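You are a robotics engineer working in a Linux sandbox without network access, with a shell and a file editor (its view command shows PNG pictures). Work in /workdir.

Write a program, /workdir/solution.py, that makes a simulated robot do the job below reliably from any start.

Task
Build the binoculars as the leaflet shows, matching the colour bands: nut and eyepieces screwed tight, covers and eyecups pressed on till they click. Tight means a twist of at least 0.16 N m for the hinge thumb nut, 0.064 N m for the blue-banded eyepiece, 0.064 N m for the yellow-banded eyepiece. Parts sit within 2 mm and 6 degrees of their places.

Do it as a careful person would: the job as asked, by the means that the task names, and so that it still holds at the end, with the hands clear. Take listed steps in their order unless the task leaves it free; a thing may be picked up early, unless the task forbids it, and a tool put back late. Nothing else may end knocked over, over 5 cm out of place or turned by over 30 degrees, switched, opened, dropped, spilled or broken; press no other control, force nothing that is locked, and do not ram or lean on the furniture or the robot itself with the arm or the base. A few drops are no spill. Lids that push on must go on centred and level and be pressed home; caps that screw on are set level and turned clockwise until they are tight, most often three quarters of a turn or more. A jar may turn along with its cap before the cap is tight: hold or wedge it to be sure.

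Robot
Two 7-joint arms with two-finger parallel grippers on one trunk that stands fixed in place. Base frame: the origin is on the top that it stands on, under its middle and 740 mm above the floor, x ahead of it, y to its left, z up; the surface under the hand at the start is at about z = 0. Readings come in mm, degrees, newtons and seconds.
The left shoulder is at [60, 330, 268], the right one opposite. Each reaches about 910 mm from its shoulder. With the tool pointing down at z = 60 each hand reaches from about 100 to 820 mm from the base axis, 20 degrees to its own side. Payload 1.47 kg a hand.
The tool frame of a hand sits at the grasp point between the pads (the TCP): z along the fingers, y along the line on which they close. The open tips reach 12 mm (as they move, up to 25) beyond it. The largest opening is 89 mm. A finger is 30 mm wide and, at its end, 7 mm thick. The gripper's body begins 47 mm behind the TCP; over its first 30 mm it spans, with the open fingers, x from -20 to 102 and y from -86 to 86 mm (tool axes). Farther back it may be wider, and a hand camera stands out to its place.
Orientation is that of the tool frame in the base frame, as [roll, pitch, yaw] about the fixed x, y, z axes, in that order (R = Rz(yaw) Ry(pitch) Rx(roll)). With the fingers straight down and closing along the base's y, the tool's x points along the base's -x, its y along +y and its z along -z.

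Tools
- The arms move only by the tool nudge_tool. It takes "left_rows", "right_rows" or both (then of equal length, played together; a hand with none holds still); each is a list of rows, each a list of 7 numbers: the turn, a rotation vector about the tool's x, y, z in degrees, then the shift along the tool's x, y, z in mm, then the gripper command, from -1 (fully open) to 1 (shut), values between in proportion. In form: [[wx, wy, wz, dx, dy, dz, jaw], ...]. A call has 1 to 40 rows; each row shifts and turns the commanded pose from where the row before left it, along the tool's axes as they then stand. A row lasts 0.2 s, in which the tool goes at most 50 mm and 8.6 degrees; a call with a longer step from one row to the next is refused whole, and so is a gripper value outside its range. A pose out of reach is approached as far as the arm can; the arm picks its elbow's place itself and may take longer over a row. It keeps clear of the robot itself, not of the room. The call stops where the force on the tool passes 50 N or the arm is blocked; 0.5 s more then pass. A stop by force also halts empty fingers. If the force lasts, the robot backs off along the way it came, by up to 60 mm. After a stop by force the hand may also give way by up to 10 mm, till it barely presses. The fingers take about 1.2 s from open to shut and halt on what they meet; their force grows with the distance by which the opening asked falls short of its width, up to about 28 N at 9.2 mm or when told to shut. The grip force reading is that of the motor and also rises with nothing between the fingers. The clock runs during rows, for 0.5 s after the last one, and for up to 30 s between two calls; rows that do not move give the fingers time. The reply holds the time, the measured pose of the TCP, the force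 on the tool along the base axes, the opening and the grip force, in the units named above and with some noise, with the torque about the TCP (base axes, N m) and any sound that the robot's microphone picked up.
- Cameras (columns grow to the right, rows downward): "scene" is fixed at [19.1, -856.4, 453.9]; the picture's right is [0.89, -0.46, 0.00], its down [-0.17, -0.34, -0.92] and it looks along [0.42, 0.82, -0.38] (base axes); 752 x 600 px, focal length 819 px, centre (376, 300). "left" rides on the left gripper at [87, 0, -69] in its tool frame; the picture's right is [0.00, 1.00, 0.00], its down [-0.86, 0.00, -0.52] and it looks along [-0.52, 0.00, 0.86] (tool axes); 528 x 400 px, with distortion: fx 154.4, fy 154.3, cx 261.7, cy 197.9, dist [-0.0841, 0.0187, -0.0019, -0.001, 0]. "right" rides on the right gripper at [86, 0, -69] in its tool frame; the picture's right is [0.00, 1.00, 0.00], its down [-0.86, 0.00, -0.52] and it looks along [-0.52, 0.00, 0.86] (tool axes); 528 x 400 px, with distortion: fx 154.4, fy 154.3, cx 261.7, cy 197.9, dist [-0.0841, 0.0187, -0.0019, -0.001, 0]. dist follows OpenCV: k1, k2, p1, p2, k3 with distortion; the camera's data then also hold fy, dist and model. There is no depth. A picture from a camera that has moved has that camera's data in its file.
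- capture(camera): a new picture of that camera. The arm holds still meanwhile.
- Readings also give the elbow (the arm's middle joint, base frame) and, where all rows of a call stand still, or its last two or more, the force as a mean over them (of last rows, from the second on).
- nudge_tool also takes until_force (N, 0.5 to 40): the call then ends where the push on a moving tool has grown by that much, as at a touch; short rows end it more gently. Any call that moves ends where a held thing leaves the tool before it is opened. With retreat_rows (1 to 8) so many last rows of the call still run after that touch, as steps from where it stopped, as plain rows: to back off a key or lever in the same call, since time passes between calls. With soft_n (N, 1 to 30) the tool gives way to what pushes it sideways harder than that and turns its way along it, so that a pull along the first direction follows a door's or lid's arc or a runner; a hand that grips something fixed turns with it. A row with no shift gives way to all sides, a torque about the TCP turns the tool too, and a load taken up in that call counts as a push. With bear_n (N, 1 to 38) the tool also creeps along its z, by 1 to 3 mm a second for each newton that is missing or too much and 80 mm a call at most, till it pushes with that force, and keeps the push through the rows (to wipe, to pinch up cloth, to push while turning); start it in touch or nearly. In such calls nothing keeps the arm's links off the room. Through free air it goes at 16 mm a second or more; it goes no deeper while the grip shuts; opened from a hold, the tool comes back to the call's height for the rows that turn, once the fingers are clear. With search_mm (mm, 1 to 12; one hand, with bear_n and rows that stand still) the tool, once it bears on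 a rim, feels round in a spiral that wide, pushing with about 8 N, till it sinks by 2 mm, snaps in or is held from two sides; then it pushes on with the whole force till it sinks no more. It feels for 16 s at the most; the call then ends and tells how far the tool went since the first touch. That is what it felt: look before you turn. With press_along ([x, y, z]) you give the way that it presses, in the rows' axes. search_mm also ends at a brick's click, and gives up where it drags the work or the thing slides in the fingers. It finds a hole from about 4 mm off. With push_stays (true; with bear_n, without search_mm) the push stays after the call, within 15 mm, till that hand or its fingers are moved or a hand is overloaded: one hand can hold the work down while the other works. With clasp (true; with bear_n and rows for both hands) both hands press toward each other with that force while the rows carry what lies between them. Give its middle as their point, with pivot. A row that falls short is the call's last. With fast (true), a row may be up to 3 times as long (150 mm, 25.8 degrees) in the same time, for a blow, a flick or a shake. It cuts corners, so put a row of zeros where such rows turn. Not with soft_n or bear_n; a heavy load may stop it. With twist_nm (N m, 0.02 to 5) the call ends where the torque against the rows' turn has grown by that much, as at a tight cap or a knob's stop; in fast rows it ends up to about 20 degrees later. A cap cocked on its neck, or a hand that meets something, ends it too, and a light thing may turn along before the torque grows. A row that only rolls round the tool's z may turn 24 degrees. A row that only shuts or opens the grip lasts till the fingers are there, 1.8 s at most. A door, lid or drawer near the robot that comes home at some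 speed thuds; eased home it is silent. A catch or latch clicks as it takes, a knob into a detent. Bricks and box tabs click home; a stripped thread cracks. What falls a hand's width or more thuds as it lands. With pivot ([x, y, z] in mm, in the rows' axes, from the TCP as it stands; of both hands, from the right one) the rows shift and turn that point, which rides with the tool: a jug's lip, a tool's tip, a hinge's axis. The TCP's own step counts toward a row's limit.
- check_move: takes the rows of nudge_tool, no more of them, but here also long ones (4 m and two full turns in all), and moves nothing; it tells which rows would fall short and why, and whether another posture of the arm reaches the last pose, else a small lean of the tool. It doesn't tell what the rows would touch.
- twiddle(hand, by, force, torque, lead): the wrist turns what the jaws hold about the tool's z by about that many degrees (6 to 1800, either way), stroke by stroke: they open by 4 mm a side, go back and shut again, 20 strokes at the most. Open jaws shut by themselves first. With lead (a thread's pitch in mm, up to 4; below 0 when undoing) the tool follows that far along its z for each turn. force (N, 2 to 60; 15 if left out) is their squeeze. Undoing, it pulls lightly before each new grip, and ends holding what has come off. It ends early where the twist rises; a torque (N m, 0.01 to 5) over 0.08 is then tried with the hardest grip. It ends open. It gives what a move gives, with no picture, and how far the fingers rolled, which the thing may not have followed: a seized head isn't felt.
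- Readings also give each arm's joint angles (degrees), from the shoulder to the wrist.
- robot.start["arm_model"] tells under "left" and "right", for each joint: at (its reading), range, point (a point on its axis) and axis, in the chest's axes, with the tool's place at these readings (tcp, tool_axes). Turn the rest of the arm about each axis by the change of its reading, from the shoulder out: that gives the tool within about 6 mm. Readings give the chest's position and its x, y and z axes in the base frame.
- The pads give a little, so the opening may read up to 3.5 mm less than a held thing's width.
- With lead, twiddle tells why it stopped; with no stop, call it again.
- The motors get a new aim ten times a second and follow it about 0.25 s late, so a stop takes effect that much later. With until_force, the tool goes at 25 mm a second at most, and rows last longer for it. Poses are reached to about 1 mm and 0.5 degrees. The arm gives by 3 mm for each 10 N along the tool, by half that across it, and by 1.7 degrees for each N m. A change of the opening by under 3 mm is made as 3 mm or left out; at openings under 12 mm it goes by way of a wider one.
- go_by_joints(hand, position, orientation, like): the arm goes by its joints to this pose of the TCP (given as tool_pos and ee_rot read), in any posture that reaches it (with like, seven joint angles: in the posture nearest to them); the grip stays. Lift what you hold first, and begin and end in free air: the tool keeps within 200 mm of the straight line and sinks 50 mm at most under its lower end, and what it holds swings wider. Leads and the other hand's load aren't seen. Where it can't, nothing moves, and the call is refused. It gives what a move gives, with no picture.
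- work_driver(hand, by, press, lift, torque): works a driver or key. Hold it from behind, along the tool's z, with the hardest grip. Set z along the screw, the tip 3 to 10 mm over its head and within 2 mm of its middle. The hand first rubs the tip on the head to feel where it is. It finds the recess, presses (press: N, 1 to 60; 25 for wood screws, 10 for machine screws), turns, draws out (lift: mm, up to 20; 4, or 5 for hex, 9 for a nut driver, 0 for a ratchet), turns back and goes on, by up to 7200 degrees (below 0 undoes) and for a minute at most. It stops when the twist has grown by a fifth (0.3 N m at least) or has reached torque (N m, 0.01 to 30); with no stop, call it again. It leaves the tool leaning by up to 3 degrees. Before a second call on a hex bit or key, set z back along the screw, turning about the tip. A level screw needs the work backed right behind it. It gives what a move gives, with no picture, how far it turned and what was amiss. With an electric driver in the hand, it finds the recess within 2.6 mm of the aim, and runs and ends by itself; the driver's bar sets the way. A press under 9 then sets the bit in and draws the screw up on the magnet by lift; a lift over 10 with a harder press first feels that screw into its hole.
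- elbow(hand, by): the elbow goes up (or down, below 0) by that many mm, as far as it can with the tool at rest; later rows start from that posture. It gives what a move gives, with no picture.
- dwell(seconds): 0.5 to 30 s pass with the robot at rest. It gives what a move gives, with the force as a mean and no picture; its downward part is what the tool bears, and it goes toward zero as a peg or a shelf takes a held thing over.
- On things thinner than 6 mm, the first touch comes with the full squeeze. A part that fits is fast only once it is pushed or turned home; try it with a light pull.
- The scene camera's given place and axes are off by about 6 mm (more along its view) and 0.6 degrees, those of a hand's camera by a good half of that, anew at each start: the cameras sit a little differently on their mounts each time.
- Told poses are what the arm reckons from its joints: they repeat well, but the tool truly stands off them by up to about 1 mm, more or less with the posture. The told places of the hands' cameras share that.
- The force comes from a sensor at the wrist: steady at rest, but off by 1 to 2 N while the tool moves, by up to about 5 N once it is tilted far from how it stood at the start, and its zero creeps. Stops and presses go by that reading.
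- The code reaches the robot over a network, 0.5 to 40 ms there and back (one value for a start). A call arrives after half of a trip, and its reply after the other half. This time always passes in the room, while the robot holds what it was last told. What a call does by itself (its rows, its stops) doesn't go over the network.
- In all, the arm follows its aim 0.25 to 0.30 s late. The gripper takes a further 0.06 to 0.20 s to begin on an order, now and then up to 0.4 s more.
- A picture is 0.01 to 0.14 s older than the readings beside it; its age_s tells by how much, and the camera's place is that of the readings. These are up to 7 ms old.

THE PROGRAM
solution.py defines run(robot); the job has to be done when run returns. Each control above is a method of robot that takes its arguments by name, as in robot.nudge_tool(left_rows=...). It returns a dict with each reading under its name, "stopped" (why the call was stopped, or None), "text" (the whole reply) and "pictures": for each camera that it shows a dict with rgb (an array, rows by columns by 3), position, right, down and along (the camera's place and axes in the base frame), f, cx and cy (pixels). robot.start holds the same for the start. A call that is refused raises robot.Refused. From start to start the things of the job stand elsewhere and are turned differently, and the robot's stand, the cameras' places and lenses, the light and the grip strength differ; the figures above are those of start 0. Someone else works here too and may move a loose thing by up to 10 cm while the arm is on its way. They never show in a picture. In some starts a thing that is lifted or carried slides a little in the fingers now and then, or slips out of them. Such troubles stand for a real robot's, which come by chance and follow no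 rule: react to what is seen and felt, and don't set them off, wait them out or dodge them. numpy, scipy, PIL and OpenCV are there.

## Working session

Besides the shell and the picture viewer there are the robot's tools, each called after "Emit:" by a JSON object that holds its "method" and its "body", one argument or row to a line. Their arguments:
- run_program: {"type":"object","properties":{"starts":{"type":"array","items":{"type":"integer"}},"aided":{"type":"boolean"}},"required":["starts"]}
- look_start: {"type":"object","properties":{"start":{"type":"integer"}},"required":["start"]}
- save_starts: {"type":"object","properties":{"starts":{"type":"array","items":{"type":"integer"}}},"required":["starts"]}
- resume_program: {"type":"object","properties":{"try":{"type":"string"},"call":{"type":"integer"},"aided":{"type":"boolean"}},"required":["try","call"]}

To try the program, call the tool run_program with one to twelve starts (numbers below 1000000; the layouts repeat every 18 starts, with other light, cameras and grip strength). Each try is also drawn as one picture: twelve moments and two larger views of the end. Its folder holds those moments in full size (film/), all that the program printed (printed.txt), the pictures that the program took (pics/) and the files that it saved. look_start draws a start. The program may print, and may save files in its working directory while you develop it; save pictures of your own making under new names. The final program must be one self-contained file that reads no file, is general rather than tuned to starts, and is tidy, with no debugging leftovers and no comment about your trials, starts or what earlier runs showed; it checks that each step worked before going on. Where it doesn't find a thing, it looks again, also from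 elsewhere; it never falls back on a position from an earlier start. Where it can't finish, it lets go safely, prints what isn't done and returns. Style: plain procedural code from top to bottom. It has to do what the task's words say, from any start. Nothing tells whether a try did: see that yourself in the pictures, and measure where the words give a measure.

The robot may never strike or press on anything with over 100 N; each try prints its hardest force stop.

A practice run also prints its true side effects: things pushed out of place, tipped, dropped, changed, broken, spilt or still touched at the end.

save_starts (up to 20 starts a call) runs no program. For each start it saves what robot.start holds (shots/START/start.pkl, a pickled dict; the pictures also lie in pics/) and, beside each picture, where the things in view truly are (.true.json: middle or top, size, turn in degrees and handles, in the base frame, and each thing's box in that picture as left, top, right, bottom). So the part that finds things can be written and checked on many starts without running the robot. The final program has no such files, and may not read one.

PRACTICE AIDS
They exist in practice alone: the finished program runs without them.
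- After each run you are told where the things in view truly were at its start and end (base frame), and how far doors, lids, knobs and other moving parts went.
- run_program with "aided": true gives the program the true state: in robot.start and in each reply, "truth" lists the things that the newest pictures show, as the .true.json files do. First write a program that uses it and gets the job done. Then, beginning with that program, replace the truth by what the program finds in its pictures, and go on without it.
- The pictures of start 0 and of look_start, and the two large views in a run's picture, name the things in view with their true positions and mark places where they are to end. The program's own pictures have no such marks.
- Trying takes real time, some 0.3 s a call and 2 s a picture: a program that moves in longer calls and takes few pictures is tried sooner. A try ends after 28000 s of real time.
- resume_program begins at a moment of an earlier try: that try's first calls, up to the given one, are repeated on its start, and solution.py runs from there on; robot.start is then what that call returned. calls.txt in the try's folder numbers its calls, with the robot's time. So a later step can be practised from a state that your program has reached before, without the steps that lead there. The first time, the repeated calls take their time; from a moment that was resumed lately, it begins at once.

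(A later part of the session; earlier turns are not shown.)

View /workdir/runs/031_start4/film.png

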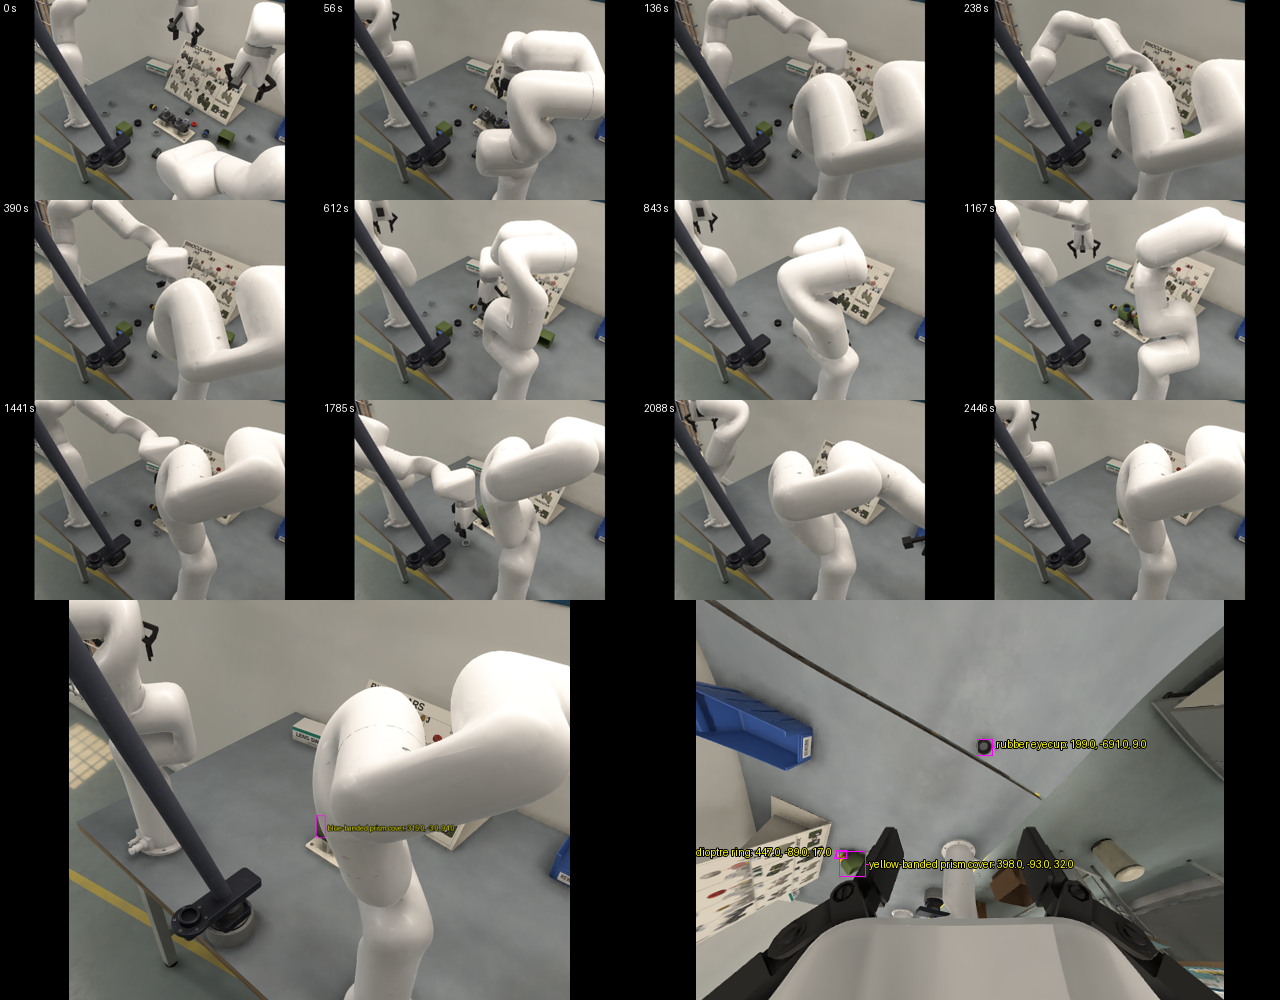

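```bash
cd /workdir; wc -l src/*; cat src/a_head.py src/b_arm.py src/c_cam.py
```

```text
   61 src/a_head.py
  152 src/b_arm.py
   45 src/c_cam.py
   58 src/d_map.py
   48 src/d_parts.py
  118 src/e_find.py
  125 src/f_fit.py
   81 src/f_mount.py
  182 src/g_plan.py
  193 src/h_take.py
  183 src/i_fit.py
 1246 total
"""Builds the binoculars: finds the parts with the hand cameras and fits them in the leaflet's order.

Lengths are in mm and angles in degrees. A hand's attitude is a heading (where its camera side
points on the table), a tilt about the closing line (above 0 raises the camera) and a sideways lean.
"""
import functools
import itertools

import cv2
import numpy as np
from scipy.ndimage import gaussian_filter1d, maximum_filter1d
from scipy.optimize import least_squares
from scipy.spatial.transform import Rotation

SIDE = {"left": 1, "right": -1}
OTHER = {"left": "right", "right": "left"}
UP = np.array([0.0, 0.0, 1.0])
FULL_GAP = 89.0
CAMERA_ON_TOOL = np.array([87.0, 0.0, -69.0])

state = {}


# ---------------------------------------------------------------- geometry

def wrap(angle):
    return (angle + 180) % 360 - 180


def toward(heading):
    return np.array([np.cos(np.radians(heading)), np.sin(np.radians(heading)), 0.0])


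def bearing(vector):
    return np.degrees(np.arctan2(vector[1], vector[0]))


def about(axis, angle):
    return Rotation.from_euler(axis, angle, degrees=True).as_matrix()


def attitude(heading, tilt=0.0, lean=0.0):
    return about("xyz", [180 + lean, -tilt, heading])


def angles_of(axes):
    roll, pitch, yaw = Rotation.from_matrix(axes).as_euler("xyz", degrees=True)
    return yaw, -pitch, wrap(roll - 180)


def unit(vectors):
    return vectors / np.maximum(np.linalg.norm(vectors, axis=-1, keepdims=True), 1e-9)


def dot(a, b):
    return (a * b).sum(-1)


def angle_about(a, b, axis):
    return np.degrees(np.arctan2(dot(np.cross(a, b), axis), dot(a, b)))


# ---------------------------------------------------------------- arms

JOINT_LOW = np.array([-170, -110, -170, 5, -170, -90, -165])
JOINT_HIGH = np.array([170, 112, 170, 172, 170, 172, 165])
ROLL_RANGE = 145


def shoulder(hand):
    return np.array([60.0, 330.0 * SIDE[hand], 268.0])


def tip_reach(gap):
    """How far the finger tips stand beyond the TCP at this opening."""
    return np.sqrt(55 ** 2 - (gap / 2 - 9) ** 2) - 30.04


def easy_posture(hand, position, axes):
    """The least strained joint angles for a tool pose and their strain, or (None, inf)."""
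    sign = -SIDE[hand]
    q7 = np.tile(np.arange(-164, 165, 4.0), 4)
    fold, flip = np.repeat([[1, 1, -1, -1], [1, -1, 1, -1]], len(q7) // 4, axis=1)
    roll, z7 = np.radians(sign * q7)[:, None], axes[:, 2]
    x6 = np.sin(roll) * axes[:, 1] - np.cos(roll) * axes[:, 0]
    span = position - 246.8 * z7 + 76 * x6 - shoulder(hand)
    length, line = np.linalg.norm(span, axis=1), unit(span)
    upper, fore = np.hypot(293, 52.5), np.hypot(342.5, 77.5)
    bend = (length ** 2 - upper ** 2 - fore ** 2) / (2 * upper * fore)
    q4 = np.arccos(np.clip(bend, -1, 1)) + np.arctan2(52.5, 293) + np.arctan2(77.5, 342.5)
    sideways, forward = dot(line, x6), dot(line, z7)
    lean = (342.5 + 293 * np.cos(q4) + 52.5 * np.sin(q4)) / length / np.maximum(np.hypot(sideways, forward), 1e-9)
    pitch = (np.arctan2(sideways, forward) + fold * np.arccos(np.clip(lean, -1, 1)))[:, None]
    z4 = np.cos(pitch) * z7 + np.sin(pitch) * x6
    x4 = unit(line - dot(line, z4)[:, None] * z4) * np.sign(52.5 * np.cos(q4) - 293 * np.sin(q4) - 77.5)[:, None]
    y4 = np.cross(z4, x4)
    z3 = np.cos(q4)[:, None] * z4 - np.sin(q4)[:, None] * x4
    y2, y6 = unit(np.cross(UP, z3)) * flip[:, None], np.cross(z7, x6)
    joints = np.c_[sign * angle_about(np.array([0.0, 1.0, 0.0]), y2, UP), angle_about(UP, z3, y2),
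                   sign * angle_about(y2, y4, z3), np.degrees(q4), sign * angle_about(y4, y6, z4),
                   angle_about(z4, z7, y6), q7]
    joints = joints[(abs(bend) < 1) & (abs(lean) < 1) & np.all((joints > JOINT_LOW) & (joints < JOINT_HIGH), axis=1)]
    if not len(joints):
        return None, np.inf
    margin = np.minimum(joints - JOINT_LOW, JOINT_HIGH - joints)
    swivel = joints[:, 2] * np.minimum(abs(joints[:, 1]) / 15, 1)
    strain = (swivel / 60) ** 2 + (joints[:, 4] / 90) ** 2 + (np.maximum(1 - margin / 20, 0) ** 2).sum(1)
    return joints[np.argmin(strain)], strain.min()


def command(name, **arguments):
    reply = getattr(state["robot"], name)(**arguments)
    if "left_tool_pos" in reply and name != "check_move":
        state["reply"] = reply
    return reply


def reading(hand, name):
    return np.array(state["reply"][hand + "_" + name], float)


def tool_pose(hand):
    return reading(hand, "tool_pos"), about("xyz", reading(hand, "ee_rot"))


def turned(axes, spin):
    return axes @ Rotation.from_rotvec(spin, degrees=True).as_matrix()


def spin_between(axes, other_axes):
    return Rotation.from_matrix(axes.T @ other_axes).as_rotvec(degrees=True)


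def rows_through(hand, poses):
    return [[*spin_between(axes, next_axes), *axes.T @ (next_position - position)]
            for (position, axes), (next_position, next_axes) in zip([state["aim"][hand]] + poses, poses)]


def arrived(hand, position, axes):
    now, now_axes = tool_pose(hand)
    return np.linalg.norm(now - position) < 7 and np.linalg.norm(spin_between(now_axes, axes)) < 3


def nudge(hand, rows, **options):
    """Plays rows of six numbers with the jaws as they are; tells whether the hand was stopped or fell short.

    Rows start from the commanded pose, which no reading gives, so it is tracked here and drawn toward the measured one.
    """
    position, axes = state["aim"][hand]
    for row in rows:
        position, axes = position + axes @ row[3:], turned(axes, row[:3])
    reply = command("nudge_tool", **{hand + "_rows": [[*map(float, row), state["jaw"][hand]] for row in rows]}, **options)
    halted = bool(reply["stopped"]) or not arrived(hand, position, axes)
    now, now_axes = tool_pose(hand)
    trust = 0 if halted else 0.75
    state["aim"][hand] = (now + (position - now) * trust * np.exp(-np.linalg.norm(np.array(rows)[:, 3:].sum(0)) / 150),
                          turned(now_axes, trust * spin_between(now_axes, axes)))
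    return halted


def follow(hand, poses, step=45.0, rest=0, **options):
    """Moves through the poses in steps that a row can make; tells whether the hand was stopped or fell short."""
    steps = []
    for (position, axes), (next_position, next_axes) in zip([state["aim"][hand]] + poses, poses):
        shift, spin = next_position - position, spin_between(axes, next_axes)
        count = int(max(np.linalg.norm(shift) / step, np.linalg.norm(spin) / 8.2)) + 1
        steps += [(position + share * shift, turned(axes, share * spin)) for share in np.arange(1, count + 1) / count]
    rows = rows_through(hand, steps + steps[-1:] * rest)
    return any(nudge(hand, rows[first:first + 40], **options) for first in range(0, len(rows), 40))


def feel_to(hand, position, axes, step=4.0, force=4.0):
    """Moves gently; tells whether the hand met something on the way."""
    return follow(hand, [(position, axes)], step=step, until_force=force)


def rise(hand, by, **options):
    position, axes = state["aim"][hand]
    return follow(hand, [(position + by * UP, axes)], step=min(by / 2, 20), **options)


def set_gap(hand, gap):
    state["jaw"][hand] = float(np.clip(1 - 2 * gap / FULL_GAP, -1, 1))
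    nudge(hand, [np.zeros(6)])


def swing(hand, position, axes):
    """Poses at the table's height, half a row apart, that lead round the shoulder from the tool's place to a pose."""
    joints = easy_posture(hand, position, axes)[0]
    ends = []
    for (point, frame), roll in ((state["aim"][hand], reading(hand, "joint angles")[6]),
                                 ((position, axes), 0.0 if joints is None else joints[6])):
        offset = point - shoulder(hand)
        heading, tilt, lean = angles_of(frame)
        twist = roll * SIDE[hand] + wrap(heading - bearing(offset) - roll * SIDE[hand])
        ends.append(np.array([np.hypot(*offset[:2]), bearing(offset), twist, tilt, lean]))
    change = ends[1] - ends[0]
    length = np.hypot(change[0], np.radians(change[1]) * max(ends[0][0], ends[1][0]))
    count = int(max(length / 37, np.linalg.norm([change[1] + change[2], *change[3:]]) / 7.9)) + 1
    return [(shoulder(hand) * [1, 1, 0] + radius * toward(azimuth), attitude(azimuth + twist, tilt, lean))
            for radius, azimuth, twist, tilt, lean in np.linspace(ends[0], ends[1], 2 * count + 1)]


def reachable(hand, poses):
    poses = poses[:-4:len(poses) // 30 + 1] + poses[-4:]
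    rows = [[*map(float, row), state["jaw"][hand]] for row in rows_through(hand, poses)]
    return hand + " hand would fall short" not in command("check_move", **{hand + "_rows": rows})


def tangled(hand):
    """Tells whether the elbow has swung far out or the wrist has turned over."""
    joints = reading(hand, "joint angles")
    return abs(joints[2]) * min(abs(joints[1]) / 15, 1) > 50 or abs(joints[4]) > 60 or joints[5] < 0

# ---------------------------------------------------------------- cameras

def picture_axes(picture):
    return np.array([picture["right"], picture["down"], picture["along"]], float)


def nominal_mount(hand):
    """The told place and axes of a hand camera in its tool's frame."""
    picture = state["robot"].start["pictures"][hand]
    position, axes = tool_pose(hand)
    return axes.T @ (np.array(picture["position"]) - position), picture_axes(picture) @ axes


def take_view(hand):
    picture = command("capture", camera=hand)["pictures"][hand]
    return {"hand": hand, "rgb": np.asarray(picture["rgb"], np.float32), "gap": float(reading(hand, "finger_gap")),
            "position": tool_pose(hand)[0], "axes": picture_axes(picture).T @ state["mount"][hand][1],
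            "focal": np.array([picture["f"], picture["fy"]]), "centre": np.array([picture["cx"], picture["cy"]]),
            "dist": np.array(picture["dist"], float)}


def aim(view, error=None):
    """Sets the view's camera place and axes from the tool pose and the mount's error."""
    error = state["mount_error"][view["hand"]] if error is None else error
    place, axes = state["mount"][view["hand"]]
    view["eye"] = view["position"] + view["axes"] @ (place + axes.T @ error[:3])
    view["frame"] = Rotation.from_rotvec(error[3:], degrees=True).as_matrix() @ axes @ view["axes"].T
    return view


def project(view, points):
    local = (points - view["eye"]) @ view["frame"].T
    x, y = np.moveaxis(np.clip(local[..., :2] / np.maximum(local[..., 2:], 1e-3), -4, 4), -1, 0)
    k1, k2, p1, p2 = view["dist"][:4]
    r2 = x * x + y * y
    gain = 1 + k1 * r2 + k2 * r2 * r2
    bent = np.stack([x * gain + 2 * p1 * x * y + p2 * (r2 + 2 * x * x),
                     y * gain + 2 * p2 * x * y + p1 * (r2 + 2 * y * y)], -1)
    return bent * view["focal"] + view["centre"]


def pixels_at(image, spots, how=cv2.INTER_LINEAR):
    return cv2.remap(image, spots.astype(np.float32), None, how)
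```

```bash
cd /workdir; cat src/d_map.py src/d_parts.py src/e_find.py
```

```text
# ---------------------------------------------------------------- the table from above

MAP_STEP = 2.0
MAP_X = np.arange(-40.0, 720.0, MAP_STEP)
MAP_Y = np.arange(-640.0, 640.0, MAP_STEP)
MAP = np.stack(np.meshgrid(MAP_X, MAP_Y, [0.0], indexing="ij"), -1)[:, :, 0]


def corners(x0, x1, y0, y1, z0, z1, step=1000):
    """Points that fill a box, at least its corners."""
    sides = [np.linspace(low, high, int((high - low) / step) + 2) for low, high in ((x0, x1), (y0, y1), (z0, z1))]
    return np.stack(np.meshgrid(*sides), -1).reshape(-1, 3)


def open_picture(view, hiding=()):
    """How many pixels each pixel lies from the hand, from the given solids and from the picture's border."""
    half = view["gap"] / 2
    fingers = [corners(-17, 17, half - 1, half + 9, -30, tip_reach(view["gap"]) + 1),
               corners(-20, 20, half - 1, half + 35, -47, -28)]
    free = np.zeros(view["rgb"].shape[:2], np.uint8)
    free[2:280, 2:-2] = 1
    for solid in [view["position"] + block * [1, side, 1] @ view["axes"].T for block in fingers for side in (1, -1)] + list(hiding):
        spots = np.clip(project(view, solid), -2000, 2000)
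        cv2.fillConvexPoly(free, cv2.convexHull(np.round(spots).astype(np.int32)), 0)
    return cv2.distanceTransform(free, cv2.DIST_L2, 3)


def tones(rgb):
    """Lightness, red against green and yellow against blue, on a logarithmic scale."""
    return np.log(np.maximum(rgb, 0) + 10) @ np.float32([[1 / 3, 1, 0.5], [1 / 3, -1, 0.5], [1 / 3, 0, -1]])


def table_tone(tone, weight):
    """The tone of the bare table at each cell, carried on under whatever lies on it."""
    level = np.median(tone[weight > 0.2 * weight.max()], axis=0)
    for spread, slack in ((40, 0.45), (20, 0.25), (14, 0.12)):
        off = abs(tone - level)
        bare = np.float32((off[..., 0] < slack) & (off[..., 1:].max(-1) < 0.09) & (weight > 0))[..., None]
        share = cv2.GaussianBlur(bare, (0, 0), spread)[..., None] + 0.03
        level = level + cv2.GaussianBlur((tone - level) * bare, (0, 0), spread) / share
    return level


def top_map(views, height, hiding=()):
    """Blends the views into a map of tones relative to the table's; also gives how well each cell is seen."""
    total, seen = np.zeros(MAP.shape, np.float32), np.zeros(MAP.shape[:2], np.float32)
    points = MAP + height * UP
    for view in views:
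        spots, ray = project(aim(view), points), unit(points - view["eye"])
        clear = np.minimum(open_picture(view) / 15, 1) * np.minimum(open_picture(view, hiding) / 3, 1)
        weight = np.float32(pixels_at(clear, spots) * np.maximum(-ray[..., 2] - 0.5, 0) ** 4
                            * np.clip((ray @ view["frame"][2] - 0.45) * 10, 0, 1))
        tone = tones(pixels_at(view["rgb"], spots))
        total += weight[..., None] * (tone - table_tone(tone, weight))
        seen += weight
    return total / (seen[..., None] + 1e-7), seen



# ---------------------------------------------------------------- the parts

# Length, width and height of each kind as it stands in the binoculars, its origin in the middle of its foot.
SIZES = {
    "collar": (18, 18, 14), "red ring": (28, 28, 10), "nut": (24, 24, 14),
    "mounted prism": (42, 22, 20), "bare prism": (42, 20, 20),
    "blue cover": (59, 58, 71), "yellow cover": (59, 58, 71),
    "blue eyepiece": (24, 24, 36), "yellow eyepiece": (24, 24, 36),
    "dioptre ring": (34, 34, 9), "eyecup": (35, 35, 18),
}
# For what is screwed on: travel per turn, travel in all, degrees per row and the twist that counts as tight.
THREADS = {"nut": (1.2, 7.3, 12, 0.16), "blue eyepiece": (9, 13, 4, 0.064), "yellow eyepiece": (9, 13, 4, 0.064)}
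ON_ITS_SIDE = np.array([[0.0, 0.0, 1.0], [-1.0, 0.0, 0.0], [0.0, -1.0, 0.0]])


def is_round(part):
    return not part["lying"] and SIZES[part["kind"]][0] == SIZES[part["kind"]][1]


def extent(part):
    """A part's size on the table: along its heading, across it and upward."""
    length, width, height = SIZES[part["kind"]]
    return (height, length, width) if part["lying"] else (length, width, height)


def part_pose(part):
    """Origin and axes of a part on the table. A lying one's heading is where its top points."""
    axes = about("z", part["heading"])
    if not part["lying"]:
        return part["place"], axes
    length, _, height = extent(part)
    return part["place"] + axes @ [-length / 2, 0, height / 2], axes @ ON_ITS_SIDE @ about("z", part["roll"])


def outside(shape, points):
    """How far the points lie outside a disc (a radius) or a rectangle (x0, x1, y0, y1)."""
    x, y = points[..., 0], points[..., 1]
    if np.isscalar(shape):
        return np.hypot(x, y) - shape
    return np.max([shape[0] - x, x - shape[1], shape[2] - y, y - shape[3]], axis=0)


def footprint(part, points):
    length, width, _ = extent(part)
    shape = length / 2 if is_round(part) else (-length / 2, length / 2, -width / 2, width / 2)
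    return outside(shape, (points - part["place"]) @ about("z", part["heading"]))


# ---------------------------------------------------------------- finding the parts on the map

BLACK, OLIVE, BLUE, YELLOW = (-1.1, 0, 0), (-0.33, -0.1, 0.4), (-0.2, -0.27, -0.5), (-0.17, 0.18, 0.85)
# A kind, whether it lies on its side, and its patches on the map: each a tone and a radius or (x0, x1, y0, y1).
LOOKS = [
    ("collar", False, [((-0.15, 0.24, 0.9), 9.5), ((-1.0, 0.24, 0.8), 4.5)]),
    ("red ring", False, [((-0.2, 0.9, 0.52), 14.5), ((-0.95, 0.7, 0.4), 4.5)]),
    ("nut", False, [((0.47, 0.04, 0.08), 11.3)]),
    ("mounted prism", False, [((-0.62, 0.03, 0.05), (-23, 23, -12.5, 12.5))]),
    ("bare prism", False, [((-0.3, 0, 0), (-18, 18, -13, 13))]),
    ("dioptre ring", False, [((0.4, 0.04, 0.08), 17), ((-0.38, 0, 0.02), 12.3)]),
    ("eyecup", False, [((-1.3, 0, 0), 18.5), ((-0.57, 0, 0), 9)]),
] + [look for colour, band in (("blue", BLUE), ("yellow", YELLOW)) for look in (
    (colour + " cover", True, [(OLIVE, (-39, 19, -31, 31)), (band, (22, 33, -4, 27))]),
    (colour + " cover", True, [(OLIVE, (-39, 19, -31, 31)), (band, (22, 33, -27, 4))]),
    (colour + " cover", False, [(OLIVE, (-31, 31, -31, 31)), (band, (-25, 3, -25, 3)), (BLACK, (-21, -1, -21, -1))]),
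    (colour + " eyepiece", True, [(BLACK, (-19, 19, -12, 12)), (band, (2, 12, -12, 12))]),
    (colour + " eyepiece", False, [(np.add(BLACK, band) / 2, 15), (BLACK, 9)]))]
LOW_MAP, HIGH_MAP = 9.0, 46.0
PLATE = (-45, 46, -100, 100)
PIN_TOP = 105.0
PILLARS = (([0, 0, 0], 60), ([60, 330, 0], 74), ([60, -330, 0], 74))


def best_pattern(picture, zones, headings, region):
    """Where in a region of the map the weighted means over some rectangles add up highest: fit, place, heading."""
    half = int(max(np.abs(shape).max() for _, shape, _ in zones) / MAP_STEP) + 4
    cells = np.stack(np.meshgrid(*[np.arange(-half, half + 1) * MAP_STEP] * 2, indexing="ij"), -1)
    results = []
    for heading in headings:
        gaps = [(weight, outside(shape, cells @ about("z", heading)[:2, :2]), depth) for weight, shape, depth in zones]
        masks = [(weight, (gap <= 0) & (gap > -depth)) for weight, gap, depth in gaps]
        fit = cv2.filter2D(picture, -1, np.float32(sum(weight * mask / mask.sum() for weight, mask in masks)))
        fit *= outside(region, MAP) < 0
        results.append((fit.max(), MAP[np.unravel_index(fit.argmax(), fit.shape)], heading))
    return max(results, key=lambda result: result[0])


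def find_stand_and_leaflet(views):
    """Finds the bright stand plate with the dark body on it, and the leaflet's pale front edge behind them."""
    tone = top_map(views, LOW_MAP)[0]
    zones = ((1, (-44, 44, -98, 98), 10), (-1, (-52, 52, -106, 106), 8), (-0.5, (-24, 24, -62, 62), 24))
    fit, state["body"], _ = best_pattern(np.clip(tone[..., 0], -0.4, 0.4), zones, [0], (130, 500, -300, 300))
    pale = np.clip(tone[..., 0] + 2 * tone[..., 2], -0.1, 0.5)
    zones = ((1, (0, 10, -210, 210), 9), (-1, (-12, -2, -210, 210), 9))
    state["leaflet"] = best_pattern(pale, zones, np.arange(-15, 15.1, 1.5), (state["body"][0] + 120, 700, -400, 400))[1:]
    return fit > 0.25


def body_top():
    return max([PIN_TOP] + [part["place"][2] + extent(part)[2] for part in state["fitted"]])


def tall_things():
    """The leaflet and the body, as points whose hulls hide the table behind them."""
    place, heading = state["leaflet"]
    sheet = corners(0, 1, -212, 212, 0, 268, step=30)
    sheet[:, 0] = sheet[:, 2] / 2.4 + sheet[:, 0] * (268 - sheet[:, 2]) * 0.7 - 4
    return [place + sheet @ about("z", heading).T, state["body"] + corners(-31, 31, -76, 76, 9, body_top() - 12)]


def template(patches, heading):
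    """The tones of some patches on map cells about their middle, and the cells on which to compare them."""
    half = int(max(np.max(np.abs(shape)) for _, shape in patches) * 0.75) + 7
    cells = np.stack(np.meshgrid(*[np.arange(-half, half + 1) * MAP_STEP] * 2, indexing="ij"), -1)
    gaps = [outside(shape, cells @ about("z", heading)[:2, :2]) for _, shape in patches]
    away = np.min(gaps, axis=0)
    paint = np.exp(-np.maximum(away, 0) / 7)[..., None] * [-0.22, 0, 0]
    for (tone, _), gap in zip(patches, gaps):
        paint += (tone - paint) / (1 + np.exp(gap / 1.1))[..., None]
    return np.float32(paint), np.float32(away < 9)


def matches(tone, kind, lying, patches):
    """The likely places of a part with this look; a fit of 1 is perfect and one of 0 is bare table."""
    stress = np.float32([1.0, 2.5, 1.8])
    tone = cv2.GaussianBlur(tone * stress, (0, 0), 0.8)
    power = (tone ** 2).sum(-1)
    headings = [0] if np.isscalar(patches[0][1]) else range(0, 180 if "prism" in kind else 360, 12)
    fits = []
    for heading in headings:
        paint, window = template(patches, heading)
        paint = cv2.GaussianBlur(paint * stress, (0, 0), 0.8) * window[..., None]
        shared = sum(cv2.filter2D(tone[..., k], -1, paint[..., k]) for k in range(3))
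        fits.append(2 * shared / (cv2.filter2D(power, -1, window) + (paint ** 2).sum()))
    best, turn = np.max(fits, axis=0), np.argmax(fits, axis=0)
    peaks = np.argwhere((best == cv2.dilate(best, np.ones((11, 11)))) & (best > 0.55))
    return [{"kind": kind, "fit": best[i, j], "place": MAP[i, j], "heading": headings[turn[i, j]], "lying": lying, "roll": 0}
            for i, j in peaks]


def find_parts(maps, wanted):
    """The best match on the maps for each entry in the list of wanted kinds, as far as they are seen."""
    free = (outside(PLATE, MAP - state["body"]) > 0)[..., None]
    found, wanted = [], list(wanted)
    likely = [part for look in LOOKS if look[0] in wanted
              for part in matches(maps[HIGH_MAP if "cover" in look[0] else LOW_MAP] * free, *look)]
    for part in sorted(likely, key=lambda part: -part["fit"]):
        apart = [footprint(other, part["place"]) for other in found] + [outside(r, part["place"] - at) for at, r in PILLARS]
        if part["kind"] in wanted and min(apart) > 7:
            wanted.remove(part["kind"])
            found.append(part)
    return found


def find_furniture(tone, seen):
    """The heights of what stands on the table besides the job's own things."""
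    known = [footprint(part, MAP) - (26 if "cover" in part["kind"] else 9) for part in state["parts"]]
    place, heading = state["leaflet"]
    on_leaflet = (MAP - place) @ about("z", heading)
    known += [outside(PLATE, MAP - state["body"]) - 10, outside((-12, 400, -220, 220), on_leaflet)]
    marked = ((abs(tone[..., 0]) > 0.2) | (abs(tone[..., 1:]).max(-1) > 0.1)) & (np.min(known, axis=0) > 0)
    marked = cv2.morphologyEx(np.uint8(marked & (MAP[..., 0] > state["body"][0] + 120)), cv2.MORPH_OPEN, np.ones((8, 8)))
    heights = np.maximum(85.0 * np.maximum.accumulate(marked, axis=0), 8.0 * (seen < 2e-5))
    slope = np.clip(14 + 2.4 * on_leaflet[..., 0], 5, 272) * (outside((-8, 400, -213, 213), on_leaflet) < 0)
    return np.maximum(heights, slope)
```

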